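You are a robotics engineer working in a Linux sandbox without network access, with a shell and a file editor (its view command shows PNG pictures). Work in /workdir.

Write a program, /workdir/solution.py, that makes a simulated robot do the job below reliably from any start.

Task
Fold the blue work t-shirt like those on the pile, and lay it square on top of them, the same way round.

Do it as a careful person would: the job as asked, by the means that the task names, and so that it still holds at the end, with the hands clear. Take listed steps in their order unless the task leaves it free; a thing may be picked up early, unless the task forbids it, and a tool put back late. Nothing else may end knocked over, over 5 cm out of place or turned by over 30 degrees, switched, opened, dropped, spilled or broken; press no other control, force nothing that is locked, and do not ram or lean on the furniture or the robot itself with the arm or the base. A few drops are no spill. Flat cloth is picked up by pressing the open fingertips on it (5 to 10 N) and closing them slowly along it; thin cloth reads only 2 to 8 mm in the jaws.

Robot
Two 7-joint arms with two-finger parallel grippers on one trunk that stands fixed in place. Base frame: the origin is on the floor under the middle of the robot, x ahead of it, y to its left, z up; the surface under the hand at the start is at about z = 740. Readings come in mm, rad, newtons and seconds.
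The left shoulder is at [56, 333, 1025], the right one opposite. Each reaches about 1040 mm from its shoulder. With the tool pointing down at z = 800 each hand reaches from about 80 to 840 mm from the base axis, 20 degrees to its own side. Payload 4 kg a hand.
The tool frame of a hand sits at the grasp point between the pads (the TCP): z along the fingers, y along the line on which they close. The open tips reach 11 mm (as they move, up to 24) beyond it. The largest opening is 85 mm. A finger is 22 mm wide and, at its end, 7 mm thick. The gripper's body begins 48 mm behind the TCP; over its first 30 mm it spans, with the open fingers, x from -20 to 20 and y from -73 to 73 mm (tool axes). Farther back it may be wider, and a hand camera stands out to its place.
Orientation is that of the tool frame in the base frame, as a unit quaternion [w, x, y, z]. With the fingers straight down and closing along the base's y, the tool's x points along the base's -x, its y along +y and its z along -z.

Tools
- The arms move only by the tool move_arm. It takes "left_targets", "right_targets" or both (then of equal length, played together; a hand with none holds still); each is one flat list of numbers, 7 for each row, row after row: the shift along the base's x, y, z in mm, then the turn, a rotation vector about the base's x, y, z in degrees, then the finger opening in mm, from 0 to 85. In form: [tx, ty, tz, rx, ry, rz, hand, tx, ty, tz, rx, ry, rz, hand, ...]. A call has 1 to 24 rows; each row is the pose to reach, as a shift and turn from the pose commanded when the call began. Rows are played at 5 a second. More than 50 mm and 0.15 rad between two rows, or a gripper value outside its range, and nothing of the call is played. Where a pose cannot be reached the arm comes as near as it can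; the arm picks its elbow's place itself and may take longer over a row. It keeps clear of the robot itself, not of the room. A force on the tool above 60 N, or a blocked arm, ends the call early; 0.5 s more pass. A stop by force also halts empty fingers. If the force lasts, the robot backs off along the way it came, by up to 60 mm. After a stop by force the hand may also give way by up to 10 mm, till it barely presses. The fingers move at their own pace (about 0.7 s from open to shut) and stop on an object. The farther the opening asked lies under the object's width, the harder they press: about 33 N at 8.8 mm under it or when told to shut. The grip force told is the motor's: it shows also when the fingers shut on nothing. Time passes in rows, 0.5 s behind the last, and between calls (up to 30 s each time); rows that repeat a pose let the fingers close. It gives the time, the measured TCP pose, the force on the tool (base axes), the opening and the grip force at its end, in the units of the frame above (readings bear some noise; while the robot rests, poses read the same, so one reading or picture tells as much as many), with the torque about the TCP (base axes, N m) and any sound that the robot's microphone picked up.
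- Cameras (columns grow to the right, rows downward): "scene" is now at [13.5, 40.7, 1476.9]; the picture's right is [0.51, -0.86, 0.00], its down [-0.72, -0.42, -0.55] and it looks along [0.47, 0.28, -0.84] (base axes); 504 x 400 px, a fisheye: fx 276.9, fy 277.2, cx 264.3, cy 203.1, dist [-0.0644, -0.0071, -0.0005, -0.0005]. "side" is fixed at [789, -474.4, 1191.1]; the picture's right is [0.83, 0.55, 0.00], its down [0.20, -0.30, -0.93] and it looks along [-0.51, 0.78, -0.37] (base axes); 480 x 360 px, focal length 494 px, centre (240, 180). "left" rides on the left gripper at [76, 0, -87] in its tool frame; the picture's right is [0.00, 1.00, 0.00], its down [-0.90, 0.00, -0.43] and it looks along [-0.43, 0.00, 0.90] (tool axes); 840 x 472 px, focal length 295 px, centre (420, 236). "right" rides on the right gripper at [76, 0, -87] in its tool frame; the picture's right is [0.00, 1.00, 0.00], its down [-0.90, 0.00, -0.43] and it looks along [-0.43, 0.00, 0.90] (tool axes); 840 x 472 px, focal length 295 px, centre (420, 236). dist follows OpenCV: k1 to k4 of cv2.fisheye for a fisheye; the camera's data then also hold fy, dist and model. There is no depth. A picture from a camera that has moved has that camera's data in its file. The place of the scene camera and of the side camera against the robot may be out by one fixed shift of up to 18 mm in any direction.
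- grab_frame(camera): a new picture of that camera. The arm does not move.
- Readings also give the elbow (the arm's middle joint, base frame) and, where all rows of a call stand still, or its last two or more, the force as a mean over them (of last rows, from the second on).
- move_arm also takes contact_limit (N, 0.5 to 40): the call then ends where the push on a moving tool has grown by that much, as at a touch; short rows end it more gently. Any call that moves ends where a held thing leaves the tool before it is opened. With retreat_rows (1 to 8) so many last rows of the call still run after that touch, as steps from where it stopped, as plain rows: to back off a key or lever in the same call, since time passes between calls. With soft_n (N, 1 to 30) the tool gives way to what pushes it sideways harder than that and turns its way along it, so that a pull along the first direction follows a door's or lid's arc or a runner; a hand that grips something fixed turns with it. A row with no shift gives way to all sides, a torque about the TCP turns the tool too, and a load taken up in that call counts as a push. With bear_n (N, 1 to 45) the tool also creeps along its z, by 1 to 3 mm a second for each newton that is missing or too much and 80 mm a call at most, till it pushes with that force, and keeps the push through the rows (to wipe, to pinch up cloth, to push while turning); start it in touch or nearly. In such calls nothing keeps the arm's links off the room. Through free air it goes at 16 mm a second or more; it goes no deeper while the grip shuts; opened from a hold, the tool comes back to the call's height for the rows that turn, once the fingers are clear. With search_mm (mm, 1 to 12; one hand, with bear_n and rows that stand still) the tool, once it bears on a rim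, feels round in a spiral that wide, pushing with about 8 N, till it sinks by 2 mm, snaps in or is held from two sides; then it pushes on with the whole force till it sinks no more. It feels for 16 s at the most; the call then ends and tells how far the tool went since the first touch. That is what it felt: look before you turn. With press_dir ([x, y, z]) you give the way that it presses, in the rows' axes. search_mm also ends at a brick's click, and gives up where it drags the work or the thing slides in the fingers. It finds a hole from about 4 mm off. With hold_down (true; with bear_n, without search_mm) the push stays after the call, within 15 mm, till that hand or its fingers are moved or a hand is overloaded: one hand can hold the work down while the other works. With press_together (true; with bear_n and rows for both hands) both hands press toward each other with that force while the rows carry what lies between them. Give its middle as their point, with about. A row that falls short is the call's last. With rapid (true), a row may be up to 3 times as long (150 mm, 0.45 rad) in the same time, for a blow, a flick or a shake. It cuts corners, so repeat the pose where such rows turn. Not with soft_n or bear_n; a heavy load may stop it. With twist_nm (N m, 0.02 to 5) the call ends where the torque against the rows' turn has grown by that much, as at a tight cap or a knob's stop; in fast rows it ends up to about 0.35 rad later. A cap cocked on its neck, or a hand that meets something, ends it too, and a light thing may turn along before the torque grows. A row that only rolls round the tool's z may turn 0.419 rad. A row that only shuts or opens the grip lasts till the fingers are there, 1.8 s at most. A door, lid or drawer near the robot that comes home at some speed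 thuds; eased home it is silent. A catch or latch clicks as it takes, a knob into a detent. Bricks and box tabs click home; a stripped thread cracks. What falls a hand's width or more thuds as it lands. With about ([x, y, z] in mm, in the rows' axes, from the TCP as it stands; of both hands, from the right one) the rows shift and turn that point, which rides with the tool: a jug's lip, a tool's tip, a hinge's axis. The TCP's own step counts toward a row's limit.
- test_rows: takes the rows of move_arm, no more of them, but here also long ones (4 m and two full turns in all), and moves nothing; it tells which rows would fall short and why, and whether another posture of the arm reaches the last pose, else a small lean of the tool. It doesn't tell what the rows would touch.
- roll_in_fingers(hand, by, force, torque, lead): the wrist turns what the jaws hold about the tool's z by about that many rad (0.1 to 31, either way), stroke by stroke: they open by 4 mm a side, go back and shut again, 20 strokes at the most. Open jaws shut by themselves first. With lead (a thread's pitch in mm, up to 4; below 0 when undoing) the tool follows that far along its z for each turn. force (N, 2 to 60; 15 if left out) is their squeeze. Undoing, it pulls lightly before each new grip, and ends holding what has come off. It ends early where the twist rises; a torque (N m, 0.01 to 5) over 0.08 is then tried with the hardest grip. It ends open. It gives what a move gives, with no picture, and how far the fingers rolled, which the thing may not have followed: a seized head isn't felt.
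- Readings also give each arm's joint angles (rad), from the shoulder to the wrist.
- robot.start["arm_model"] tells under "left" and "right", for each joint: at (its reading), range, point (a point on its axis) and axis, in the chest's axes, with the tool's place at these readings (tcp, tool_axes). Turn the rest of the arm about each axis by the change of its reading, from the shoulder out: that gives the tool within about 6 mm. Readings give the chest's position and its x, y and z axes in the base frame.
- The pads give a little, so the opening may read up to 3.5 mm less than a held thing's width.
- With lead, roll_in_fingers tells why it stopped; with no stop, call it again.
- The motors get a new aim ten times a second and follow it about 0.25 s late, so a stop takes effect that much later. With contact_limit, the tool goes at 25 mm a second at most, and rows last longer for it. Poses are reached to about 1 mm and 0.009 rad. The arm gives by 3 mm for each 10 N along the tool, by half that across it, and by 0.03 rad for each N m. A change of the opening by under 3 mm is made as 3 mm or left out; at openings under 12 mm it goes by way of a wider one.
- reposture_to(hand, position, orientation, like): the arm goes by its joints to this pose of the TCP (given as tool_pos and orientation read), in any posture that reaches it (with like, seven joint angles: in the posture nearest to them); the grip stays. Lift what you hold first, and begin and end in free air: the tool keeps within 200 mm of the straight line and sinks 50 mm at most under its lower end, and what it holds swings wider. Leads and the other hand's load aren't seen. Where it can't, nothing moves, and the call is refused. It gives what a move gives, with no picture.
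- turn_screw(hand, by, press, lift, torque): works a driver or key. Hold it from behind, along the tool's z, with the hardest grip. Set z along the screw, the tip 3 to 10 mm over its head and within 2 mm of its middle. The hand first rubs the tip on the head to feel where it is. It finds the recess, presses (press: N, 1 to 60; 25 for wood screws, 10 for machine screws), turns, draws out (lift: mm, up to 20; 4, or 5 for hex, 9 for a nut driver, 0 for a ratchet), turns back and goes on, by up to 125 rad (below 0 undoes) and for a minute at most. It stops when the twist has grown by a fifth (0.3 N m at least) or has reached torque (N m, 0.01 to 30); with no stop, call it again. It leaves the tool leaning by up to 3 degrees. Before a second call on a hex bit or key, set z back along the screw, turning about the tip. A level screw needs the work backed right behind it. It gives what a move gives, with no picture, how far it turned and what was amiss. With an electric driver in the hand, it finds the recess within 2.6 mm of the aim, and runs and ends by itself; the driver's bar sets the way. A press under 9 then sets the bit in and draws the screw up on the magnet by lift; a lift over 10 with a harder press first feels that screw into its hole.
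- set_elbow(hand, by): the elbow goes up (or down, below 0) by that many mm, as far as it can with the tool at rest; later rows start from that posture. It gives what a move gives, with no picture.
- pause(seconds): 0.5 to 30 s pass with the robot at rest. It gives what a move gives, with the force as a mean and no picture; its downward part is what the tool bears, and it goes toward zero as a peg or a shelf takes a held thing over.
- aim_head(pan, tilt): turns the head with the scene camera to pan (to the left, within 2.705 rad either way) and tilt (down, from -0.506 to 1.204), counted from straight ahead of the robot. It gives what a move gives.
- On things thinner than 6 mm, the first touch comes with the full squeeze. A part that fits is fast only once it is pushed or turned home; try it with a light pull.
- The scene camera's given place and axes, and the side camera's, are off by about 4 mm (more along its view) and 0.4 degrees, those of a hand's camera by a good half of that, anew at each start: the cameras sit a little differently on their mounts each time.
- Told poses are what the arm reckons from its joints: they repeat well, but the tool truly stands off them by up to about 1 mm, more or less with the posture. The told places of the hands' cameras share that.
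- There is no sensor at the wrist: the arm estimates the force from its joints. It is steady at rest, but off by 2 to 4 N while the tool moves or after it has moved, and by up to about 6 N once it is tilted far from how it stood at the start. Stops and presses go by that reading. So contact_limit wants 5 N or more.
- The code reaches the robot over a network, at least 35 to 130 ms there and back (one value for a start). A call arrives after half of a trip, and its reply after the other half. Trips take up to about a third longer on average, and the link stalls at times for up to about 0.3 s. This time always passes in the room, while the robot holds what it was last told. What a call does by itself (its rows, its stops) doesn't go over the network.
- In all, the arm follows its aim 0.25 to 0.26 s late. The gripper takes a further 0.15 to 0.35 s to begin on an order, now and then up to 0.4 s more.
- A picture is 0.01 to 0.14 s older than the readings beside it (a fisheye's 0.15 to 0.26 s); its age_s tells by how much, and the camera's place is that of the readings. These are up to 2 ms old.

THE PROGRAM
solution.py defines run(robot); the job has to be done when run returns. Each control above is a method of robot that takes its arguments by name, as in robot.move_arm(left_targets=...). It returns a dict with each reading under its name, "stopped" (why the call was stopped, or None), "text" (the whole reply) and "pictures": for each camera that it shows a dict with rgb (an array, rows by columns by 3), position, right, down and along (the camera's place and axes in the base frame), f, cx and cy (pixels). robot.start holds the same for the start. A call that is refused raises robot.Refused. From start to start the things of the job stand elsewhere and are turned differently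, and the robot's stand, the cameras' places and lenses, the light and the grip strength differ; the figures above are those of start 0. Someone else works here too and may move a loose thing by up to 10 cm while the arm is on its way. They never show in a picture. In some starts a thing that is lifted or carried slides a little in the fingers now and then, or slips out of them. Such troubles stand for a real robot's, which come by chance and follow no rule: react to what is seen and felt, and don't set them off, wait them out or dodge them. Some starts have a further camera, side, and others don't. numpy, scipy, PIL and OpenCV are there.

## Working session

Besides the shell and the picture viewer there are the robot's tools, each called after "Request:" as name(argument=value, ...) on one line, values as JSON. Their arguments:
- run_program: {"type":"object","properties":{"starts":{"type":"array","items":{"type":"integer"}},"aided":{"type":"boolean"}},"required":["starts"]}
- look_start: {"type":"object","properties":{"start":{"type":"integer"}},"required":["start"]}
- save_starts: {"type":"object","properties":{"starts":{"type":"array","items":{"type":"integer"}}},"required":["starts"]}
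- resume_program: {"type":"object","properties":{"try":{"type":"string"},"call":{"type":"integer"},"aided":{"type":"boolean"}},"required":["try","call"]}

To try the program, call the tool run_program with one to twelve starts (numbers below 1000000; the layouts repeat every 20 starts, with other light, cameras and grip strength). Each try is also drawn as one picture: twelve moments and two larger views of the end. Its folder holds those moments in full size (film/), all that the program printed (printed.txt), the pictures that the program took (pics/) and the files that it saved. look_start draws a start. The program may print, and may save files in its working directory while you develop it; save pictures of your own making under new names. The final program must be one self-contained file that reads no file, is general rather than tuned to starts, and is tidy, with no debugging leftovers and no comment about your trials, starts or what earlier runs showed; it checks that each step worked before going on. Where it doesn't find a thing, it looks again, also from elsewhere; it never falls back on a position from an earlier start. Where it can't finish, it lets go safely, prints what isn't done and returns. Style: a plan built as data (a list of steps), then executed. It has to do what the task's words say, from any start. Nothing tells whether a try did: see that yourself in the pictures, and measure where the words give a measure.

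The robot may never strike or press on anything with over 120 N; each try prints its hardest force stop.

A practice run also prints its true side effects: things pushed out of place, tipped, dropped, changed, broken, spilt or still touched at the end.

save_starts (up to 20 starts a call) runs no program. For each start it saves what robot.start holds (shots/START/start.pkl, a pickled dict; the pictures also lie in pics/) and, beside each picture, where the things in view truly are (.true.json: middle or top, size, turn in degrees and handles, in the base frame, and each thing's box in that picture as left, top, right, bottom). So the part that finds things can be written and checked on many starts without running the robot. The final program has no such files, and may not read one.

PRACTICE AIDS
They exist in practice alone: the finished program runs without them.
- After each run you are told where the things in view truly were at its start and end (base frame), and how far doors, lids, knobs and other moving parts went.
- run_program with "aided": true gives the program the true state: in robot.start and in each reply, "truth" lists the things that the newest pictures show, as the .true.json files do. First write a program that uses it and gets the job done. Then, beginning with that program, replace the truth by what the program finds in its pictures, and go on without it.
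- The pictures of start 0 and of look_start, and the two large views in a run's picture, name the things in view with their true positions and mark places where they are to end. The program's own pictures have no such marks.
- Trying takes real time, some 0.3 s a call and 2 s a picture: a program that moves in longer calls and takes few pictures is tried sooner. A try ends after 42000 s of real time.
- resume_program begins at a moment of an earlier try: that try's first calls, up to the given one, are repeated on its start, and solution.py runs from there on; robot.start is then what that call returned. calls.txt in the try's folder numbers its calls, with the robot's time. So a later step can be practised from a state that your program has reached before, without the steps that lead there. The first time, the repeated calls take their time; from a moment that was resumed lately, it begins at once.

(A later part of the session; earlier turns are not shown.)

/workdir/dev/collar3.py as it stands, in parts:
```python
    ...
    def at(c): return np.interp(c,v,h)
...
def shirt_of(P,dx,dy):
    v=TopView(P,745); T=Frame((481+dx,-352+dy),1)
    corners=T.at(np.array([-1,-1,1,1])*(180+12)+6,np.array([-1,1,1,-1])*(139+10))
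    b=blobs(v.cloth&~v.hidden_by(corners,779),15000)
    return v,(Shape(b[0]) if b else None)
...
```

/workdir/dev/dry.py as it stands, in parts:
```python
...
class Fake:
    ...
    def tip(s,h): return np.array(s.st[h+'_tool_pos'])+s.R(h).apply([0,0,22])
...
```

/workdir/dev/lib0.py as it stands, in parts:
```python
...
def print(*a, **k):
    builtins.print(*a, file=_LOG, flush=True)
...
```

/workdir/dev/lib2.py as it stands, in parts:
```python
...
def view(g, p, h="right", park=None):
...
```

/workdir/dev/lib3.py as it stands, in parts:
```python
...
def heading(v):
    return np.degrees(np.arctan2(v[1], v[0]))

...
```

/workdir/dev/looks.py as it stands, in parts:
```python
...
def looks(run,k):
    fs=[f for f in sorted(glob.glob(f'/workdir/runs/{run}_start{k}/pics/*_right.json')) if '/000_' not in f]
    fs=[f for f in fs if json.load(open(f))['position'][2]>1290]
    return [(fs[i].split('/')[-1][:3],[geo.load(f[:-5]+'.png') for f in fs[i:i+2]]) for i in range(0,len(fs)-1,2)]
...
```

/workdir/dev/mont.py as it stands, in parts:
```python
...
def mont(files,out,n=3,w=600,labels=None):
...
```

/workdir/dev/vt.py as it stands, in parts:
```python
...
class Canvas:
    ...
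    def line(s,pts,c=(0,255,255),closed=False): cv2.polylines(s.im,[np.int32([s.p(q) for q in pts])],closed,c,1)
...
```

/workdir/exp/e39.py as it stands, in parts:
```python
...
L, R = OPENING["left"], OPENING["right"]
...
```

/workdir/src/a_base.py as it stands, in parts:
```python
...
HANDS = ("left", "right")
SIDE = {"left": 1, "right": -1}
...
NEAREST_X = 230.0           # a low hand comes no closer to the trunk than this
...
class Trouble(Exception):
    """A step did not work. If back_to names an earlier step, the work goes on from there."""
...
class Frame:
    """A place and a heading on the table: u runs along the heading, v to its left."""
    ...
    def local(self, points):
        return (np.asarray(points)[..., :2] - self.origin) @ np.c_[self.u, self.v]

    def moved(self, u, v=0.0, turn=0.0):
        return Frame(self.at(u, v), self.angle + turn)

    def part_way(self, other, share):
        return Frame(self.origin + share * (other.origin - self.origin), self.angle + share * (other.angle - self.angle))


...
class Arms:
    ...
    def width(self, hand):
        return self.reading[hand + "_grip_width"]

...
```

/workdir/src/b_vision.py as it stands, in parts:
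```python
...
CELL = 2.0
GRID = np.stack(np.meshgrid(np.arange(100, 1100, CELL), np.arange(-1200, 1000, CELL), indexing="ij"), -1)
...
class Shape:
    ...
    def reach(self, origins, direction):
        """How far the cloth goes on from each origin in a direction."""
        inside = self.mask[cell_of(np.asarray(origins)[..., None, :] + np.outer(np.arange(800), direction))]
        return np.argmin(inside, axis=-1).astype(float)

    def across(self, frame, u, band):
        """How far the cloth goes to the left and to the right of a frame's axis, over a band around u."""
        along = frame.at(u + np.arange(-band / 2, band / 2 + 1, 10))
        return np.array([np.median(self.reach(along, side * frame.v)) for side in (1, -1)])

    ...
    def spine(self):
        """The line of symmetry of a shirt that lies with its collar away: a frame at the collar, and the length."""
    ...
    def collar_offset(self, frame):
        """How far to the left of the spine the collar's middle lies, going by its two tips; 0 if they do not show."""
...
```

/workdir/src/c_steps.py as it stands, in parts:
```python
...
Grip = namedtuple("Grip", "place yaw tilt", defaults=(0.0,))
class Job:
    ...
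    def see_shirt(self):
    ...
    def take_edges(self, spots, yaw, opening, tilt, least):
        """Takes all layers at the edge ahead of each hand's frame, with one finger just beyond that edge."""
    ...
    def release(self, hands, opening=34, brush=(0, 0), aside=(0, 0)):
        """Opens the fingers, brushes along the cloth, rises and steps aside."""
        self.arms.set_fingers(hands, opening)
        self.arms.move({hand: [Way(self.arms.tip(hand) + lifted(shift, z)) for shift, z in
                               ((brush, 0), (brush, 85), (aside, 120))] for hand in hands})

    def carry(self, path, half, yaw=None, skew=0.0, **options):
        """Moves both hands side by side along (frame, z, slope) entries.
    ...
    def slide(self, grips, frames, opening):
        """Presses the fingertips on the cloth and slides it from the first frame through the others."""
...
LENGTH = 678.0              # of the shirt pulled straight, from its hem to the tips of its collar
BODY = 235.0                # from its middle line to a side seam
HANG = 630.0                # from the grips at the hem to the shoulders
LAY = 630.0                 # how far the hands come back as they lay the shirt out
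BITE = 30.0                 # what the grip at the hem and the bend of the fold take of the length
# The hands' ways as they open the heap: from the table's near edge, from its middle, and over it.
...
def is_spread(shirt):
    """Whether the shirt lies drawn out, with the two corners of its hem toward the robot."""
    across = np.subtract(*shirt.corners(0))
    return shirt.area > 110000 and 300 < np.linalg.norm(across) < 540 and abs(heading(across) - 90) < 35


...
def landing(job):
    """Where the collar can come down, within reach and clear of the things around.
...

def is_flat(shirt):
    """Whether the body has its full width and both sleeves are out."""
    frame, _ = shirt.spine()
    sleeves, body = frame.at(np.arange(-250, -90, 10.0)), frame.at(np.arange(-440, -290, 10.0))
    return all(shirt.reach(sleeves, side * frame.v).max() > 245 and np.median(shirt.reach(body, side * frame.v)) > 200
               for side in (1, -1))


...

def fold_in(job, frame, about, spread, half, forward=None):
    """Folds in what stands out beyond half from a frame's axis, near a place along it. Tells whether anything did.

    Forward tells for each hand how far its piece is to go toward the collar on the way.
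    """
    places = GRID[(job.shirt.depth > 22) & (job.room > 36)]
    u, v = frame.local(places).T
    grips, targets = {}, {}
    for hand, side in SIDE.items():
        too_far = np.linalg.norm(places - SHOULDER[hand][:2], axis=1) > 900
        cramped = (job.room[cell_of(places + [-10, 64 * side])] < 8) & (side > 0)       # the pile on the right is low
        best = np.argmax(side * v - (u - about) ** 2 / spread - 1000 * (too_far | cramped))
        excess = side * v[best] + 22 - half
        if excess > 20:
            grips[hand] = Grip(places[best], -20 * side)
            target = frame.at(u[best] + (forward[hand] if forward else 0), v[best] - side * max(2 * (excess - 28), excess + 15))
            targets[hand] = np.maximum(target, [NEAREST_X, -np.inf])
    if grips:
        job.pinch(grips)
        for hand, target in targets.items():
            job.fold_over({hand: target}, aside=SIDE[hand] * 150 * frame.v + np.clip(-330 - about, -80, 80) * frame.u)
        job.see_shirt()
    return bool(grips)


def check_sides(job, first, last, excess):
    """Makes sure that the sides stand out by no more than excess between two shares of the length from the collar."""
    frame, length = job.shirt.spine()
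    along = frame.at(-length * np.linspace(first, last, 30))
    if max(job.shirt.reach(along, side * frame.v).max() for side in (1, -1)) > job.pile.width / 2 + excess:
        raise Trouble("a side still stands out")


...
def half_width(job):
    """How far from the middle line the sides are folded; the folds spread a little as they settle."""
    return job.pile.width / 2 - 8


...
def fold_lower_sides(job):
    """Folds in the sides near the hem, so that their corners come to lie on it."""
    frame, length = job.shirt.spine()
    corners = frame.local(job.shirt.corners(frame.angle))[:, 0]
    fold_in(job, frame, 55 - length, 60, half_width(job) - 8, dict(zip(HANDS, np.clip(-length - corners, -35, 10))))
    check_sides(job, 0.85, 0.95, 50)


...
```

View /workdir/v/m.png

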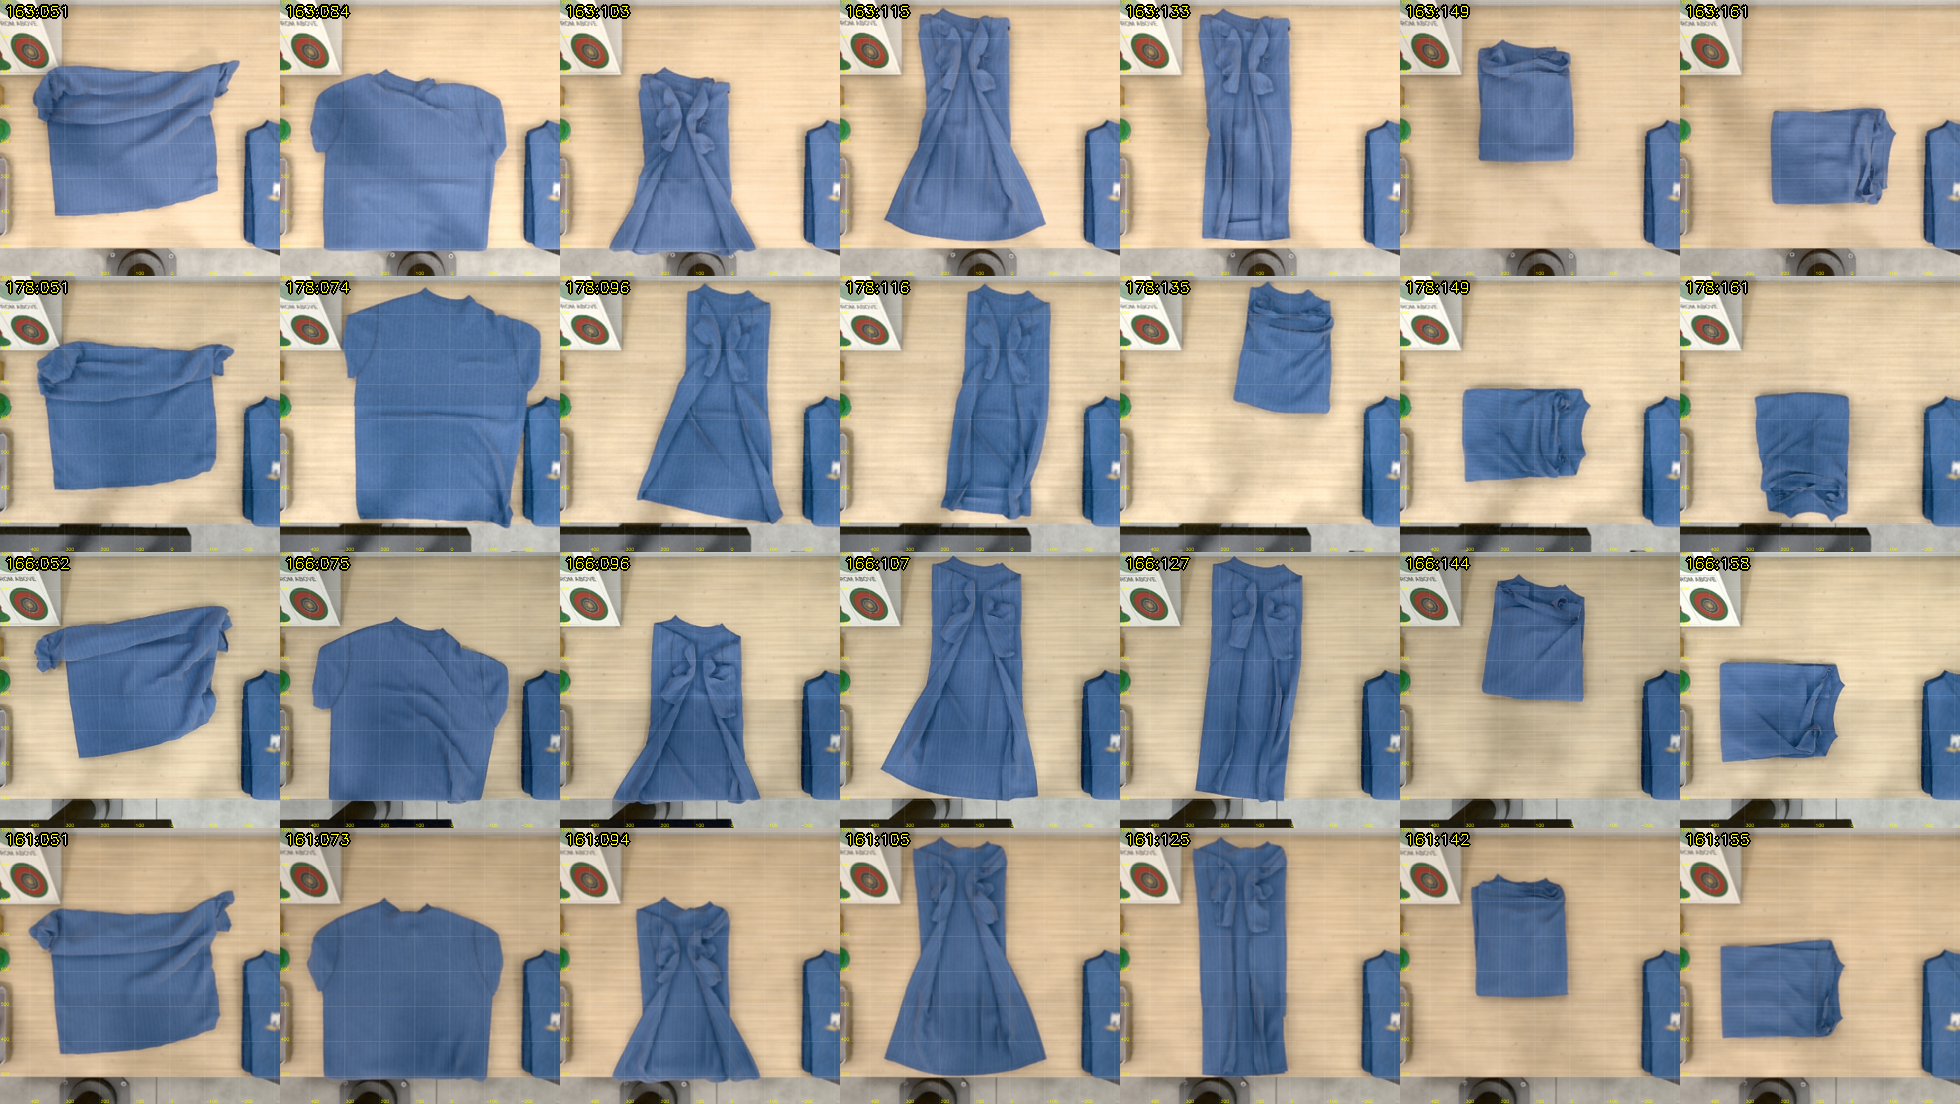

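```bash
cd /workdir && cat dev/collar3.py; cat dev/vt.py; cat dev/res.py; cat dev/lg.sh; cat dev/dry.py
```

```text
# usage: collar3.py RUN_k ... : fold edges after fold_sleeves in the frame they were planned in
exec(open('/workdir/dev/looks.py').read().split("if __name__")[0])
def collar(shirt,frame,d=18,cs=(-50,51),ws=(56,72)):
    v=np.arange(-170,171,2.0)
    h=shirt.reach(frame.at(-130,v),frame.u)
    def at(c): return np.interp(c,v,h)
    C,W=np.meshgrid(np.arange(*cs,2.0),np.arange(*ws,2.0))
    sc=sum(np.minimum(2*at(C+s*W)-at(C+s*(W-d))-at(C+s*(W+d)),35)-1000*(at(C+s*(W+d+8))<60) for s in (1,-1))
    i=np.unravel_index(np.argmax(sc),sc.shape)
    c,w=C[i],W[i]
    return c,w,sc[i],[frame.at(-130+at(c+s*w),c+s*w) for s in (1,-1)]
def shirt_of(P,dx,dy):
    v=TopView(P,745); T=Frame((481+dx,-352+dy),1)
    corners=T.at(np.array([-1,-1,1,1])*(180+12)+6,np.array([-1,1,1,-1])*(139+10))
    b=blobs(v.cloth&~v.hidden_by(corners,779),15000)
    return v,(Shape(b[0]) if b else None)
if __name__=='__main__':
  ims=[];lab=[]
  for a in sys.argv[1:]:
    r,k=a.split('_'); k=int(k); dx,dy=OFF[k%20]; L=looks(r,k)
    for i in range(4,8):
        v,s=shirt_of(L[i][1],dx,dy); f,ln=s.spine()
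        if ln>500 and s.area>380*ln: break
    v2,s2=shirt_of(L[i+1][1],dx,dy)
    c,w,sc,tips=collar(s,f); c2,w2,sc2,tips2=collar(s2,f)
    before=[np.round(s.across(f,u,20)) for u in (-160,-220)]
    e=[np.round(s2.across(f,u,20)) for u in (-70,-120,-180,-240)]
    print(a,f'c {c:.0f} (w{w:.0f} s{sc:.0f}) -> {c2:.0f} (w{w2:.0f} s{sc2:.0f}) | before',*before,'| edges',*e,f'| collar off middle {c2-(e[0][0]-e[0][1])/2:.0f}',flush=True)
    cv=Canvas(v2.rgb,520+dx,1010+dx,-300+dy,380+dy,1.0,0.7); cv.line([f.at(0),f.at(-ln)]); cv.mask(s.mask)
    for sd in (1,-1): cv.line([f.at(0,sd*130),f.at(-ln,sd*130)])
    for t in tips: cv.dot(t,(0,255,0))
    for t in tips2: cv.dot(t)
    ims.append(cv.im); lab.append(a)
  mont(ims,'/workdir/v/m.png',4,480,lab)
import sys,glob,json; sys.path.insert(0,'/workdir/dev')
import geo; from mont import mont
import os
src=''.join(open('/workdir/src/'+f).read() for f in ('a_base.py','b_vision.py','c_steps.py') if os.path.exists('/workdir/src/'+f))
exec(compile(src,'src','exec'))
OFF = {0:(0,0),1:(0,-400),2:(-50,-150),3:(0,-100),4:(-100,-100),5:(-100,-100),6:(-50,-450),7:(-50,-350),8:(0,0),9:(-100,-100),10:(0,-300),11:(0,0),12:(0,-100),13:(0,0),14:(-100,-100),15:(50,-550),16:(-100,-100),17:(0,0),18:(-100,-400),19:(-100,-450)}
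def pics(run,k): return [geo.load(f) for f in sorted(glob.glob(f'/workdir/runs/{run}_start{k}/pics/*_right.png')) if '/000_' not in f]
class Canvas:
    def __init__(s,rgb,x0,x1,y0,y1,res=1.0,gamma=0.8):
        xs=np.arange(x1,x0,-res);ys=np.arange(y1,y0,-res);X,Y=np.meshgrid(xs,ys,indexing='ij')
        o=cv2.remap(np.float32(rgb),np.float32((Y-GRID[0,0,1])/CELL),np.float32((X-GRID[0,0,0])/CELL),cv2.INTER_LINEAR)
        s.im=np.ascontiguousarray(np.clip(255*(np.maximum(o,0)/255)**gamma,0,255).astype(np.uint8)[:,:,::-1]);s.a=(x1,y1,res)
    def p(s,q): return (int(round((s.a[1]-q[1])/s.a[2])),int(round((s.a[0]-q[0])/s.a[2])))
    def dot(s,q,c=(0,0,255),r=4): cv2.circle(s.im,s.p(q),r,c,-1)
    def line(s,pts,c=(0,255,255),closed=False): cv2.polylines(s.im,[np.int32([s.p(q) for q in pts])],closed,c,1)
    def mask(s,m,c=(0,255,0)):
        for k in cv2.findContours(np.uint8(m),cv2.RETR_LIST,cv2.CHAIN_APPROX_NONE)[0]: s.line(GRID[k[:,0,1],k[:,0,0]],c,True)
# usage: res.py start first_step last_step [extra code file]  -> solution.py for resume_program
import sys
exec(open('/workdir/dev/vt.py').read().split("def pics")[0].split("exec(compile")[1].split("\n",1)[1])
k,first,last=int(sys.argv[1]),sys.argv[2],sys.argv[3]; dx,dy=OFF[k%20]
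src=''.join(open('/workdir/src/'+f).read() for f in ('a_base.py','b_vision.py','c_steps.py'))
extra=open(sys.argv[4]).read() if len(sys.argv)>4 else ''
src+=f'''
def survey(job):
    job.table, job.pile_top = 741.0, 778.0
    job.pile = Box(Frame(({481+dx}, {-351+dy}), 0.5), 357.0, 275.0)
    job.near, job.far, job.left, job.right = {299+dx}, {990+dx}, {460+dy}, {-203+dy}
    job.middle, job.open_x = (job.left + job.right) / 2, job.near + 400
    job.arms.at["right"] = job.arms.at["right"]._replace(yaw=0)
    job.see_shirt()
    job.room = Shape(job.view.surface_around(job.shirt.mask)).depth
{extra}
_names = [s.__name__ for _, s in PLAN]
PLAN[:] = [("setup", survey)] + [(n, globals()[s.__name__]) for n, s in PLAN[_names.index("{first}"):_names.index("{last}") + 1]]
if "lay_on_pile" not in [s.__name__ for _, s in PLAN]: PLAN.append(("end", lambda job: None)); lay_on_pile = PLAN[-1][1]
VARIANTS, _POSES = {{}}, {{}}
'''+open('/workdir/src/dev_tail.py').read()
open('/workdir/solution.py','w').write(src)
#!/bin/bash
r=$1; shift
for k in "$@"; do echo "== $k"; sed -E 's/real [0-9]+ //; s/F \[[^]]*\] //g' /workdir/runs/${r}_start$k/log.txt | grep -vE "take_pictures|\.release\]|set_down\] " | sed -E "s/'own_corners'/oc/; s/'//g" | cut -c1-230; done
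import sys,pickle,runpy,numpy as np,json,glob,os,cv2
from scipy.spatial.transform import Rotation as Rot
OFF = {0:(0,0),1:(0,-400),2:(-50,-150),3:(0,-100),4:(-100,-100),5:(-100,-100),6:(-50,-450),7:(-50,-350),8:(0,0),9:(-100,-100),10:(0,-300),11:(0,0),12:(0,-100),13:(0,0),14:(-100,-100),15:(50,-550),16:(-100,-100),17:(0,0),18:(-100,-400),19:(-100,-450)}
def rect(x0,x1,y0,y1): return np.array([[x0,y0],[x0,y1],[x1,y1],[x1,y0]],float)
def sym(h): h=np.array(h,float); return np.vstack([h,h[::-1]*[1,-1]])
def place(p,o,a): c,s=np.cos(np.radians(a)),np.sin(np.radians(a)); return p@np.array([[c,s],[-s,c]])+o
TOP=[(-24,0),(-20,50),(0,80),(-18,95)]
class Fake:
    class Refused(Exception): pass
    def __init__(s,k):
        s.start=pickle.load(open(f'/workdir/shots/{k}/start.pkl','rb')); s.st=dict(s.start); s.st['stopped']=None; s.off=np.array(OFF[k%20],float)
        s.pile=np.array([481,-352.])+s.off; s.ptop=779; s.said=set()
        s.shirt=np.array([[445,-45],[470,-10],[450,50],[520,110],[490,150],[530,195],[570,160],[700,130],[715,0],[530,-80]],float)+s.off
        s.o,s.a,s.len=None,0,650
    def R(s,h): q=s.st[h+'_orientation']; return Rot.from_quat(list(q[1:])+[q[0]])
    def tip(s,h): return np.array(s.st[h+'_tool_pos'])+s.R(h).apply([0,0,22])
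    def step(s):
        f=sys._getframe(); names=[]
        while f: names.append(f.f_code.co_name); f=f.f_back
        return names[names.index('run')-1], names
    def say(s,*a):
        if a[:3] not in s.said: s.said.add(a[:3]); print('   ',*a)
    def move_arm(s,**kw):
        step,names=s.step(); s.st['stopped']=None; tr={}; before={h:s.tip(h) for h in('left','right')}
        for h in('left','right'):
            q0=s.R(h); p0=np.array(s.st[h+'_tool_pos'])
            if h+'_targets' not in kw: tr[h]=(p0[None],Rot.concatenate([q0])); continue
            r=np.array(kw[h+'_targets']).reshape(-1,7);assert len(r)<=24 and np.isfinite(r).all()
            a=np.vstack([np.zeros(7),r])
            assert np.linalg.norm(np.diff(a[:,:3],axis=0),axis=1).max()<=50,'step'
            R=Rot.from_rotvec(a[:,3:6],degrees=True);assert (R[1:]*R[:-1].inv()).magnitude().max()<=0.15,'turn'
            tr[h]=(p0+a[:,:3],R*q0)
            n=np.linalg.norm(p0+a[:,:3]-(R*q0).apply([0,0,310.])-[60,330 if h=='left' else -330,1025],axis=1)
            if n.max()>722 or n.min()<262: s.say('reach',step,h,round(n.min()),round(n.max()),np.round(p0+r[-1,:3]))
            s.st[h+'_tool_pos']=list(p0+r[-1,:3]);rows=len(r)
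            q=(R[-1]*q0).as_quat();s.st[h+'_orientation']=[q[3],*q[:3]]
            s.st[h+'_grip_width']=max(r[-1,6],3);s.st[h+'_finger_force']=30
            if 'press' in names:
                lean=np.degrees(np.arccos(min(1,-s.R(h).apply([0,0,1])[2])))
                if lean>24: s.say('lean',step,h,round(lean))
            if 'contact_limit' in kw:
                t=s.tip(h); z=s.ptop if (np.abs(t[:2]-s.pile)<[180,138]).all() else (729 if r[-1,6]>80 else 741)
                if t[2]<z:
                    s.st[h+'_tool_pos'][2]+=z-t[2]; s.st['stopped']='changed by'
                    lean=np.degrees(np.arccos(min(1,-s.R(h).apply([0,0,1])[2])))
                    if lean>24: s.say('lean',step,h,round(lean))
        pts=np.array([[0,0,0],[0,0,-80],[0,0,-160],[0,0,-240],[0,0,-310],[76,0,-87.]])
        P={h:np.stack([tr[h][0]+tr[h][1].apply(p) for p in pts],1) for h in tr}
        d=np.linalg.norm(P['left'][:,:,None]-P['right'][:,None],axis=-1).min()
        if d<135: s.say('close',step,'',round(d))
        for h in P:
            q=P[h]-[*s.off,0]
            if ((q[...,0]>795-35+0.3*(q[...,2]-740))&(q[...,1]>312-50)&(q[...,2]<1040)).any(): s.say('stand',step,h)
        s.st['t']+=rows*0.2+0.6
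        mid=(s.tip('left')+s.tip('right'))[:2]/2
        if step=='open_by_sleeves' and 'release' in names: s.shirt=place(sym([(0,0),(0,290),(-60,290),(-80,235),(-340,220),(-340,0)]),s.off+[700,122],3)
        if step=='lay_face_down' and 'carry' in names and s.tip('left')[2]>1400: s.a=np.degrees(np.arctan2(*(s.tip('left')-s.tip('right'))[1::-1]))-90; s.o=mid
        if step=='lay_face_down' and 'carry' in names and s.tip('left')[2]<800:
            s.len=min(np.linalg.norm(s.o-mid)+24,s.o[0]-300-s.off[0]); s.half=TOP+[(-80,230),(-150,285),(-280,260),(-285,235),(-999,225),(-999,0)]; s.say('landing','','',np.round(s.o-s.off),round(s.a),round(s.len))
        if step=='fold_sleeves' and 'release' in names: s.half=TOP+[(-40,138),(-250,142),(-600,225),(-999,225),(-999,0)]
        if step=='slide_up' and 'slide' in names and s.o[0]<980+s.off[0]: s.o=place(np.array([[985+s.off[0]-s.o[0],0]]),s.o,s.a)[0]; s.len=670
        if step=='fold_lower_sides' and 'release' in names: s.half=TOP+[(-40,138),(-250,142),(-400,175),(-600,120),(-999,120),(-999,0)]
        if step=='draw_in_seams' and 'release' in names: s.half=TOP+[(-40,138),(-250,142),(-999,130),(-999,0)]
        if step=='fold_in_half' and 'release' in names and s.len>400: s.half=TOP+[(-40,138),(-999,140),(-999,0)]; s.len=370; s.o=place(np.array([[100.,0]]),mid,s.a)[0]
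        if step.startswith('turn_') and 'slide' in names and 'bear_n' in kw and 'press' not in names: s.a=-90 if s.a>-45 else -180; s.o=place(np.array([[195.,0]]),mid,s.a)[0]
        if step=='lay_on_pile' and 'carry' in names and np.abs(mid-s.pile)[1]<50: s.o=None; s.shirt=None; s.ptop=799
        for h in tr:
            if h+'_targets' in kw and 'take_edges' in names and kw[h+'_targets'][-1]==0: s.st[h+'_grip_width']=8
        if 'push_pile' in names and 'contact_limit' not in kw and s.tip('right')[2]<745 and before['right'][2]<745:
            y=s.tip('right')[1]; s.pile[1]=max(s.pile[1],y+149) if before['right'][1]<s.pile[1] else min(s.pile[1],y-149); s.say('pile',step,'',np.round(s.pile-s.off))
        if s.o is not None and hasattr(s,'half'): s.shirt=place(np.maximum(sym(s.half),[-s.len,-999]),s.o,s.a)
        return dict(s.st)
    def reposture_to(s,hand,position,orientation,like=None):
        s.st[hand+'_tool_pos']=position;s.st[hand+'_orientation']=orientation;s.st[hand+'_joint angles']=like;return dict(s.st)
    def aim_head(s,**kw): return dict(s.st)
    def grab_frame(s,camera):
        if camera in('scene','side'): return {'truth':[{'name':'work','own_corners':[[680+s.off[0],s.off[1]+40,742]]*4}],'pictures':{camera:dict(along=[0,0,0])}}
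        R=s.R(camera); c=dict(position=np.array(s.st[camera+'_tool_pos'])+R.apply([76,0,-87]),right=R.apply([0,1,0]),down=R.apply([-.903,0,-.43]),along=R.apply([-.43,0,.903]),f=295,cx=420,cy=236)
        u,v=np.meshgrid((np.arange(840)-420)/295,(np.arange(472)-236)/295); d=c['along']+u[...,None]*c['right']+v[...,None]*c['down']
        im=np.full((472,840,3),130,np.uint8); o=s.off
        pile=place(sym(TOP+[(-40,138),(-360,138),(-360,0)]),s.pile+[180,0],0)
        for poly,z,col in ((rect(300,990,-510,730)+o,740,(205,175,125)),(rect(795,990,312,730)+o,740,(220,220,220)),(rect(330,680,457,720)+o,740,(120,120,130)),(s.shirt,744,(50,80,150)),(pile,s.ptop-10,(50,80,150)),(rect(-25,15,-85,85)+s.pile,s.ptop,(230,230,230))):
            if poly is None: continue
            m=cv2.fillPoly(np.zeros((2400,1200),np.uint8),[np.int32(poly+[0,1400])],1)
            t=(z-c['position'][2])/np.minimum(d[...,2],-1e-3); P=c['position'][:2]+t[...,None]*d[...,:2]+[0,1400]
            im[cv2.remap(m,np.float32(P[...,0]),np.float32(P[...,1]),cv2.INTER_NEAREST)>0]=col
        return {'pictures':{camera:dict(c,rgb=im)}}
    def __getattr__(s,n): raise AttributeError(n)
os.makedirs('/tmp/dry',exist_ok=True);os.chdir('/tmp/dry')
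for k in sys.argv[1:]:
    print('layout',k); f=Fake(int(k));runpy.run_path('/workdir/solution.py')['run'](f);print('   t',round(f.st['t']),flush=True); os.system('grep -A22 Traceback log.txt; grep -E "trouble|done" log.txt')
```

```bash
cd /workdir && cat > dev/sym.py <<'X'
# usage: sym.py RUN_k:i ... : symmetry of a laid shirt
exec(open('/workdir/dev/collar3.py').read().split("if __name__=='__main__':\n  ims")[0])
ims=[];lab=[]
for a in sys.argv[1:]:
  a,ii=a.split(':'); r,k=a.split('_'); k=int(k); dx,dy=OFF[k%20]; L=looks(r,k)
  for i in map(int,ii.split(',')):
    v,s=shirt_of(L[i][1],dx,dy); f,ln=s.spine()
    ac=np.arange(50,231,10.)
    top=[s.reach(f.at(-200,sd*ac),f.u) for sd in (1,-1)]
    d=top[0]-top[1]
    sl=[s.reach(f.at(np.arange(-250,-90,10.)),sd*f.v).max() for sd in (1,-1)]
    body=s.across(f,-370,140)
    print(a,i,f'ang {f.angle:.1f} len {ln:.0f} shear mean {d.mean():.0f} abs {np.abs(d).mean():.0f} max {np.abs(d).max():.0f} sleeves',sl,'body',body,body.sum(),'collar',s.collar_offset(f), 'top', np.round(np.mean(top,axis=1)))
    y=round((s.centre[1]-dy)/10)*10
    c=Canvas(v.rgb,260+dx,1010+dx,y-340+dy,y+340+dy,1.0,0.7); c.line([f.at(0),f.at(-ln)])
    k_=cv2.findContours(np.uint8(s.mask),cv2.RETR_EXTERNAL,cv2.CHAIN_APPROX_NONE)[0][0]; uu,vv=f.local(GRID[k_[:,0,1],k_[:,0,0]]).T
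    c.line(f.at(uu,-vv),(0,255,0),True); ims.append(c.im); lab.append(f'{a}:{i}')
mont(ims,'/workdir/v/m.png',int(os.environ.get('C',3)),int(os.environ.get('W',520)),lab)
X
python3 dev/sym.py 042_{169,178,163,166,161,171}:5
```

```text
042_169 5 ang -4.1 len 662 shear mean 12 abs 12 max 20 sleeves [np.float64(290.0), np.float64(283.0)] body [234. 238.] 472.0 collar 0.0 top [169. 157.]
042_178 5 ang -3.3 len 660 shear mean 16 abs 16 max 27 sleeves [np.float64(285.0), np.float64(281.0)] body [237. 236.] 473.0 collar -8.0 top [163. 148.]
042_163 5 ang -2.4 len 513 shear mean 13 abs 13 max 32 sleeves [np.float64(283.0), np.float64(278.0)] body [237. 239.] 476.0 collar 14.0 top [177. 164.]
042_166 5 ang -2.6 len 522 shear mean 31 abs 31 max 46 sleeves [np.float64(284.0), np.float64(277.0)] body [225. 233.] 458.0 collar -14.0 top [165. 134.]
042_161 5 ang 0.0 len 515 shear mean 10 abs 10 max 18 sleeves [np.float64(282.0), np.float64(273.0)] body [238. 237.] 475.0 collar 2.0 top [165. 155.]
042_171 5 ang -2.5 len 516 shear mean 36 abs 36 max 54 sleeves [np.float64(280.0), np.float64(279.0)] body [228. 231.] 459.0 collar -24.0 top [165. 129.]
```

View /workdir/v/m.png

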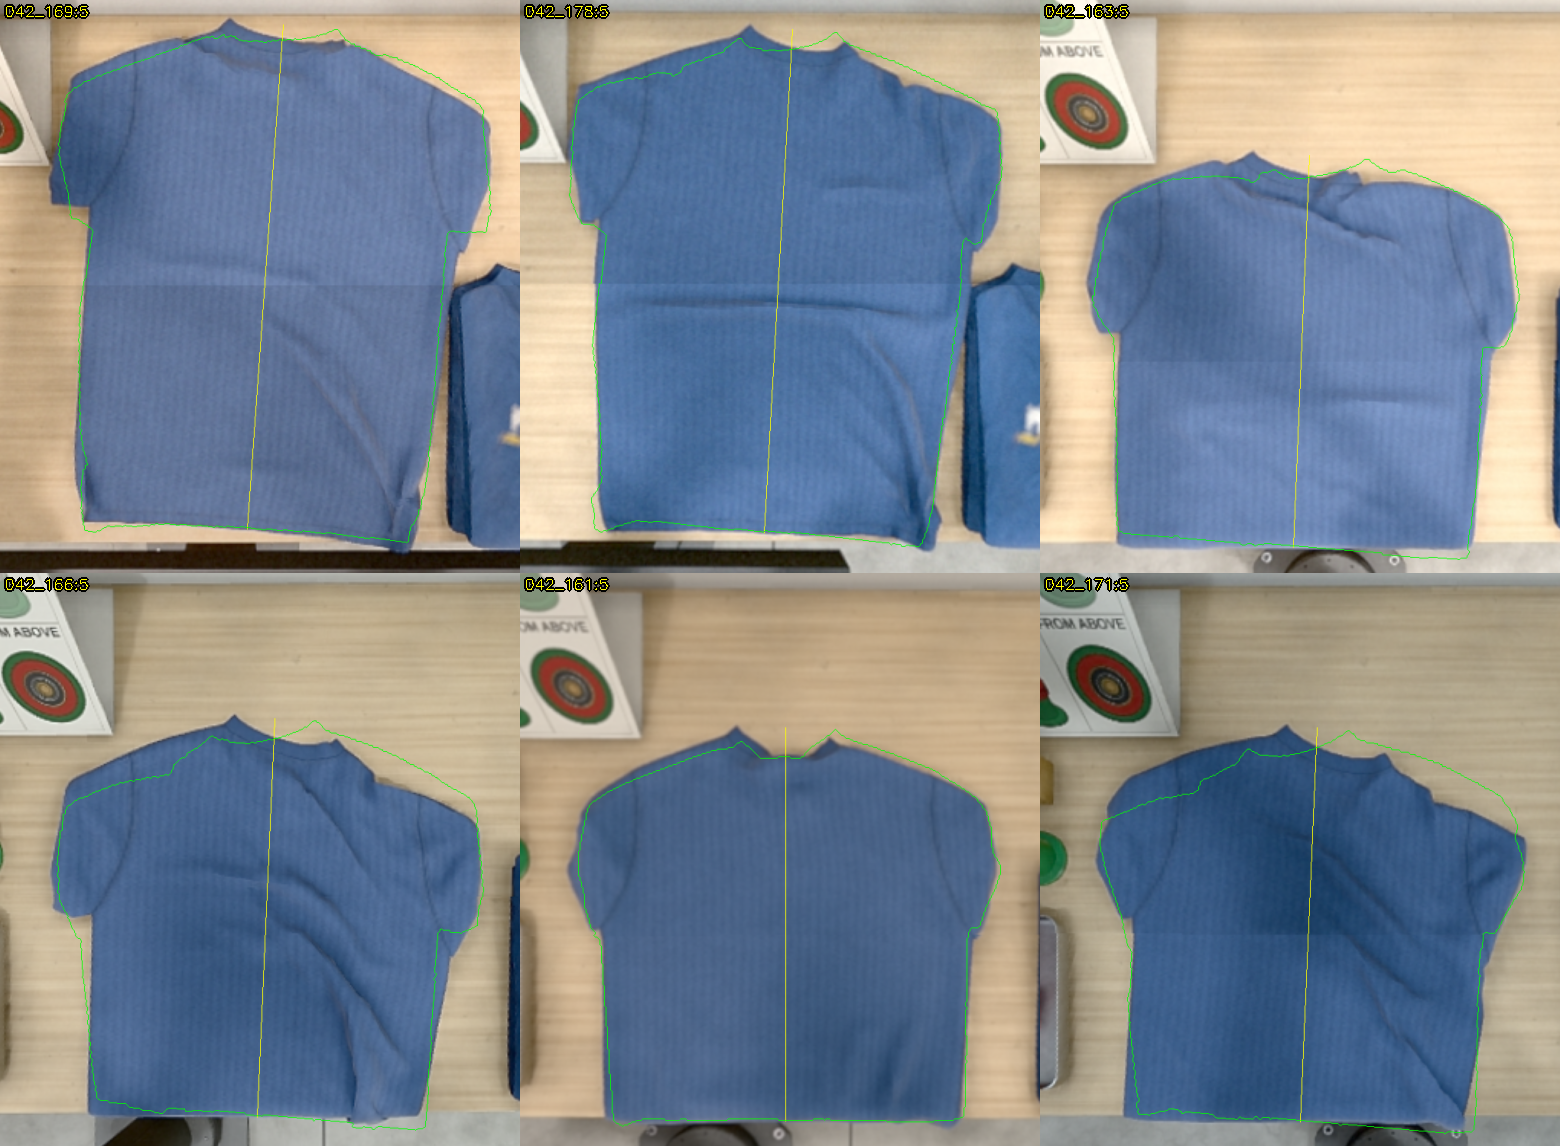

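```bash
cd /workdir && for f in a_base b_vision c_steps; do cp src/$f.py old/${f}_042.py; done && python3 - <<'X'
import re
p='src/c_steps.py'; s=open(p).read()
a=s.index('def is_flat(shirt):'); b=s.index('def fold_in(job')
new='''def unevenness(shirt):
    """By how much the shoulders differ, and what the body and the sleeves lack of their width."""
    frame, _ = shirt.spine()
    left, right = (shirt.reach(frame.at(-200, side * np.arange(50, 231, 10.0)), frame.u) for side in (1, -1))
    sleeve = min(shirt.reach(frame.at(np.arange(-250, -90, 10.0)), side * frame.v).max() for side in (1, -1))
    return np.abs(left - right).mean() + max(BODY + 30 - sleeve, 0) + max(2 * BODY - 8 - shirt.across(frame, -370, 140).sum(), 0)


def hangs_over(job):
    frame, length = job.shirt.spine()
    return frame.at(-length)[0] < job.near + 12


def draw_hem_up(job):
    """Slides what hangs over the table's edge well on to the table."""
    frame, length = job.shirt.spine()
    edge = frame.moved(55 - length)
    grips = {hand: Grip(edge.at(0, SIDE[hand] * (half - 58)), edge.angle)
             for hand, half in zip(HANDS, np.maximum(job.shirt.across(edge, 0, 40), 160))}
    job.slide(grips, [edge, edge.moved(np.clip(LENGTH + 110 - length, 90, 300))], 85)
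    job.see_shirt()


def lay_out(job):
    """Lifts the shirt by the corners of its hem and lays it toward the robot, collar first."""
    corners = job.shirt.corners(0)
    angle = heading(np.subtract(*corners)) - 90
    job.take_edges({hand: Frame(corner, angle).moved(30, -SIDE[hand] * 60, turn=SIDE[hand] * 90)
                    for hand, corner in zip(HANDS, corners)}, angle, 48, tilt=4, least=2.7)
    start, land = Frame(np.mean([job.arms.tip(hand) for hand in HANDS], axis=0), angle), landing(job)
    half, drag = BODY - 42, min(DRAG, job.far - 20 - land.origin[0])
    job.carry([(start.part_way(land.moved(drag), share), job.table + z)
               for share, z in ((0.28, 240), (0.66, 575), (0.9, HANG + 105), (1, HANG + 45))], half, rest=5)
    end = max(-LAY, (NEAREST_X - land.at(0, -half)[0]) / land.u[0])
    job.carry([(land.moved(u), job.table + z) for u, z in
               ((drag - 5, HANG + 12), (-40, LAY - 25), (end + 100, end + LAY + 115), (end, end + LAY + 15), (end, 15))], half, step=38)
    job.release(HANDS)
    job.see_shirt()


def lay_face_down(job):
    """Lays the shirt out, and again while it does not lie even."""
    for allowed in ALLOWED:
        if hangs_over(job):
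            draw_hem_up(job)
        if not is_spread(job.shirt):
            raise Trouble("the hem does not lie open", back_to=open_by_sleeves)
        lay_out(job)
        if (job.view.logo & job.shirt.mask).sum() * CELL ** 2 > 1000:
            raise Trouble("the shirt lies face up")
        if unevenness(job.shirt) < allowed:
            return
    raise Trouble("the shirt does not lie flat")


'''
s=s[:a]+new+s[b:]
s=s.replace('''    frame, length = job.shirt.spine()
    if frame.at(-length)[0] > job.near + 12:
        return
    by =''','''    if not hangs_over(job):
        return
    frame, _ = job.shirt.spine()
    by =''')
s=s.replace("BITE = 30.0 ","DRAG = 0.0\nALLOWED = (-1, 25, 50)\nBITE = 30.0 ")
s=s.replace("half_width(job) - 8, dict(zip","half_width(job) - 14, dict(zip")
open(p,'w').write(s)
X
cat > exp/e43.py <<'X'
def setting(job):
    globals()["DRAG"] = {11: 0, 6: 40, 3: 40, 8: 70, 9: 0, 18: 0}[_K]
def sleeves(job):
    frame, _ = job.shirt.spine()
    print("uneven", unevenness(job.shirt))
    fold_in(job, frame, -160, 150, half_width(job), dict.fromkeys(HANDS, 8))
ALL = [setting, open_by_sleeves, lay_face_down, sleeves]
EXP = {k: ALL for k in (11, 6, 3, 8, 9, 18)}
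X
python3 dev/exp.py exp/e43.py && python3 dev/dry.py 11 6 18 2>/dev/null | grep -v "^step"
```

```text
[11, 6, 3, 8, 9, 18]
layout 11
    landing   [790. 129.] 0 490
   t 122
done
layout 6
    landing   [830. 128.] 0 530
   t 137
done
layout 18
    landing   [960.  14.] -3 643
    stand sleeves left
   t 124
done
```

Request:
run_program(starts=[11,6,3,8,9,18], aided=true)

```text
start 11: the program ran to its end; ended at 184 s after 88 calls; force stops 0; side effects: none; picture: runs/043_start11/film.png
truly, at the start (base frame, mm): blue work t-shirt middle [570.0, 46.0, 777.0], its own corners (two of the hem, then the upper outer ends) [[464.0, 48.0, 742.0], [578.0, 79.0, 742.0], [531.0, 187.0, 741.0], [503.0, 13.0, 741.0]], the middle of its top edge [709.0, 98.0, 742.0], 14% lying open; folded blue t-shirt middle [481.0, -352.0, 769.0], turned -89.0 degrees; folded blue t-shirt middle [498.0, -347.0, 749.0], turned -91.0 degrees; brush pot middle [636.0, 495.0, 765.0], turned -90.0 degrees; pot brush middle [734.0, 505.0, 802.0], turned -90.0 degrees; red towel middle [482.0, 597.0, 767.0], its own corners [[453.0, 618.0, 745.0], [409.0, 495.0, 745.0], [559.0, 553.0, 768.0], [577.0, 715.0, 741.0]], 25% lying open; steel tray middle [447.0, 587.0, 752.0], turned -90.0 degrees; pot strainer middle [620.0, 591.0, 760.0], turned -90.0 degrees; brush block middle [734.0, 505.0, 753.0], turned -90.0 degrees
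truly, at the end (base frame, mm): blue work t-shirt middle [513.0, 133.0, 736.0], its own corners (two of the hem, then the upper outer ends) [[274.0, -97.0, 626.0], [281.0, 368.0, 641.0], [658.0, 184.0, 758.0], [684.0, 102.0, 751.0]], the middle of its top edge [797.0, 130.0, 742.0], 44% lying open; red towel middle [482.0, 597.0, 767.0], its own corners [[453.0, 618.0, 745.0], [409.0, 495.0, 745.0], [559.0, 553.0, 768.0], [577.0, 715.0, 741.0]], 25% lying open; steel tray middle [447.0, 587.0, 752.0], turned -90.0 degrees; pot funnel middle [620.0, 673.0, 762.0], turned -90.0 degrees; pot strainer middle [620.0, 591.0, 760.0], turned -90.0 degrees

start 6: the program ran to its end; ended at 183 s after 87 calls; force stops 0; side effects: none; picture: runs/043_start6/film.png
truly, at the start (base frame, mm): blue work t-shirt middle [579.0, -406.0, 777.0], its own corners (two of the hem, then the upper outer ends) [[477.0, -437.0, 742.0], [576.0, -373.0, 742.0], [498.0, -284.0, 741.0], [525.0, -458.0, 741.0]], the middle of its top edge [695.0, -314.0, 742.0], 14% lying open; folded blue t-shirt middle [431.0, -802.0, 769.0], turned -89.0 degrees; folded blue t-shirt middle [448.0, -797.0, 749.0], turned -91.0 degrees; pot brush middle [684.0, 55.0, 802.0], turned -90.0 degrees; brush pot middle [586.0, 45.0, 765.0], turned -90.0 degrees; red towel middle [433.0, 147.0, 767.0], its own corners [[403.0, 168.0, 745.0], [359.0, 45.0, 745.0], [509.0, 103.0, 768.0], [527.0, 264.0, 741.0]], 25% lying open; steel tray middle [397.0, 137.0, 752.0], turned -90.0 degrees; pot strainer middle [570.0, 141.0, 760.0], turned -90.0 degrees; brush block middle [684.0, 55.0, 753.0], turned -90.0 degrees
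truly, at the end (base frame, mm): blue work t-shirt middle [474.0, -328.0, 737.0], its own corners (two of the hem, then the upper outer ends) [[236.0, -565.0, 641.0], [235.0, -95.0, 640.0], [649.0, -296.0, 757.0], [638.0, -393.0, 755.0]], the middle of its top edge [766.0, -316.0, 742.0], 46% lying open

start 3: the program ran to its end; ended at 201 s after 93 calls; force stops 0; side effects: none; picture: runs/043_start3/film.png
truly, at the start (base frame, mm): blue work t-shirt middle [559.0, -32.0, 777.0], its own corners (two of the hem, then the upper outer ends) [[462.0, -76.0, 742.0], [552.0, 1.0, 742.0], [463.0, 78.0, 741.0], [512.0, -91.0, 741.0]], the middle of its top edge [663.0, 74.0, 742.0], 14% lying open; brush pot middle [636.0, 395.0, 765.0], turned -90.0 degrees; pot brush middle [734.0, 405.0, 802.0], turned -90.0 degrees; red towel middle [483.0, 497.0, 767.0], its own corners [[453.0, 518.0, 745.0], [409.0, 395.0, 745.0], [559.0, 453.0, 768.0], [577.0, 614.0, 741.0]], 25% lying open; folded blue t-shirt middle [481.0, -452.0, 769.0], turned -89.0 degrees; steel tray middle [447.0, 487.0, 752.0], turned -90.0 degrees; pot strainer middle [620.0, 491.0, 760.0], turned -90.0 degrees; folded blue t-shirt middle [498.0, -447.0, 749.0], turned -91.0 degrees; brush block middle [734.0, 405.0, 753.0], turned -90.0 degrees; dust lid middle [708.0, 487.0, 750.0], turned -90.0 degrees
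truly, at the end (base frame, mm): blue work t-shirt middle [532.0, 30.0, 739.0], its own corners (two of the hem, then the upper outer ends) [[258.0, -199.0, 653.0], [270.0, 260.0, 639.0], [676.0, 81.0, 760.0], [688.0, -40.0, 755.0]], the middle of its top edge [830.0, 44.0, 742.0], 49% lying open; red towel middle [483.0, 497.0, 767.0], its own corners [[453.0, 518.0, 745.0], [409.0, 395.0, 745.0], [559.0, 453.0, 768.0], [577.0, 614.0, 741.0]], 25% lying open; steel tray middle [447.0, 487.0, 752.0], turned -90.0 degrees; pot funnel middle [620.0, 573.0, 762.0], turned -90.0 degrees; pot strainer middle [620.0, 491.0, 760.0], turned -90.0 degrees

start 8: the program ran to its end; ended at 177 s after 87 calls; force stops 0; side effects: none; picture: runs/043_start8/film.png
truly, at the start (base frame, mm): blue work t-shirt middle [603.0, 128.0, 777.0], its own corners (two of the hem, then the upper outer ends) [[511.0, 75.0, 742.0], [593.0, 160.0, 742.0], [498.0, 229.0, 741.0], [563.0, 66.0, 741.0]], the middle of its top edge [697.0, 243.0, 742.0], 14% lying open; folded blue t-shirt middle [481.0, -352.0, 769.0], turned -89.0 degrees; folded blue t-shirt middle [498.0, -347.0, 749.0], turned -91.0 degrees; brush pot middle [636.0, 495.0, 765.0], turned -90.0 degrees; pot brush middle [734.0, 505.0, 802.0], turned -90.0 degrees
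truly, at the end (base frame, mm): blue work t-shirt middle [523.0, 164.0, 736.0], its own corners (two of the hem, then the upper outer ends) [[270.0, -63.0, 621.0], [254.0, 390.0, 640.0], [696.0, 226.0, 749.0], [676.0, 118.0, 759.0]], the middle of its top edge [816.0, 161.0, 742.0], 48% lying open; red towel middle [482.0, 597.0, 767.0], its own corners [[453.0, 618.0, 745.0], [409.0, 495.0, 745.0], [559.0, 553.0, 768.0], [577.0, 715.0, 741.0]], 25% lying open; steel tray middle [447.0, 587.0, 752.0], turned -90.0 degrees; pot funnel middle [620.0, 673.0, 762.0], turned -90.0 degrees; pot strainer middle [620.0, 591.0, 760.0], turned -90.0 degrees

start 9: the program ran to its end; ended at 168 s after 73 calls; force stops 0; side effects: none; picture: runs/043_start9/film.png
truly, at the start (base frame, mm): blue work t-shirt middle [423.0, 28.0, 777.0], its own corners (two of the hem, then the upper outer ends) [[323.0, -9.0, 742.0], [418.0, 61.0, 742.0], [335.0, 145.0, 741.0], [373.0, -27.0, 741.0]], the middle of its top edge [534.0, 127.0, 742.0], 14% lying open; pot brush middle [634.0, 405.0, 802.0], turned -90.0 degrees; brush pot middle [536.0, 395.0, 765.0], turned -90.0 degrees; brush block middle [634.0, 405.0, 753.0], turned -90.0 degrees; folded blue t-shirt middle [381.0, -452.0, 769.0], turned -89.0 degrees; folded blue t-shirt middle [398.0, -447.0, 749.0], turned -91.0 degrees; pot strainer middle [520.0, 491.0, 760.0], turned -90.0 degrees; red towel middle [382.0, 497.0, 767.0], its own corners [[353.0, 518.0, 745.0], [309.0, 395.0, 745.0], [459.0, 453.0, 768.0], [477.0, 615.0, 741.0]], 25% lying open; dust lid middle [608.0, 487.0, 750.0], turned -90.0 degrees; brush pot leaflet middle [791.0, 422.0, 873.0], turned -90.0 degrees; steel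 tray middle [347.0, 487.0, 752.0], turned -90.0 degrees; pot funnel middle [520.0, 573.0, 762.0], turned -90.0 degrees
truly, at the end (base frame, mm): blue work t-shirt middle [600.0, -70.0, 751.0], its own corners (two of the hem, then the upper outer ends) [[273.0, -279.0, 743.0], [302.0, 178.0, 742.0], [768.0, -32.0, 750.0], [767.0, -122.0, 762.0]], the middle of its top edge [879.0, -97.0, 742.0], 58% lying open; red towel middle [382.0, 497.0, 767.0], its own corners [[353.0, 518.0, 745.0], [309.0, 395.0, 745.0], [459.0, 453.0, 768.0], [477.0, 615.0, 741.0]], 25% lying open; pot funnel middle [520.0, 573.0, 762.0], turned -90.0 degrees; steel tray middle [347.0, 487.0, 752.0], turned -90.0 degrees; pot strainer middle [520.0, 491.0, 760.0], turned -90.0 degrees; pot brush middle [634.0, 405.0, 802.0], turned -90.0 degrees; dust lid middle [608.0, 487.0, 750.0], turned -90.0 degrees; brush pot middle [536.0, 395.0, 765.0], turned -90.0 degrees

start 18: the program ran to its end; ended at 203 s after 81 calls; force stops 0; side effects: none; picture: runs/043_start18/film.png
truly, at the start (base frame, mm): blue work t-shirt middle [492.0, -369.0, 777.0], its own corners (two of the hem, then the upper outer ends) [[400.0, -423.0, 742.0], [481.0, -337.0, 742.0], [385.0, -269.0, 741.0], [452.0, -432.0, 741.0]], the middle of its top edge [584.0, -253.0, 742.0], 14% lying open; pot brush middle [634.0, 105.0, 802.0], turned -90.0 degrees; brush pot middle [536.0, 95.0, 765.0], turned -90.0 degrees; folded blue t-shirt middle [381.0, -752.0, 769.0], turned -89.0 degrees; folded blue t-shirt middle [398.0, -747.0, 749.0], turned -91.0 degrees; brush block middle [634.0, 105.0, 753.0], turned -90.0 degrees; red towel middle [382.0, 197.0, 767.0], its own corners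 [[353.0, 218.0, 745.0], [309.0, 95.0, 745.0], [459.0, 153.0, 768.0], [477.0, 315.0, 741.0]], 25% lying open; pot strainer middle [520.0, 191.0, 760.0], turned -90.0 degrees
truly, at the end (base frame, mm): blue work t-shirt middle [557.0, -360.0, 751.0], its own corners (two of the hem, then the upper outer ends) [[216.0, -565.0, 742.0], [244.0, -153.0, 767.0], [728.0, -334.0, 753.0], [726.0, -411.0, 760.0]], the middle of its top edge [846.0, -380.0, 742.0], 54% lying open
```

```bash
cd /workdir; for k in 11 6 3 8 9 18; do echo == $k $(grep -E "trouble|^done|not done|uneven" runs/043_start$k/log.txt); done; PAD=1 python3 dev/looks.py 043 5 330 11:1 6:1 3:1 8:1 9:1 18:1
```

```text
== 11 uneven 5.1 done
== 6 uneven 11.4 done
== 3 uneven 17.0 done
== 8 uneven 17.9 done
== 9 uneven 4.6 done
== 18 uneven 14.9 done
```

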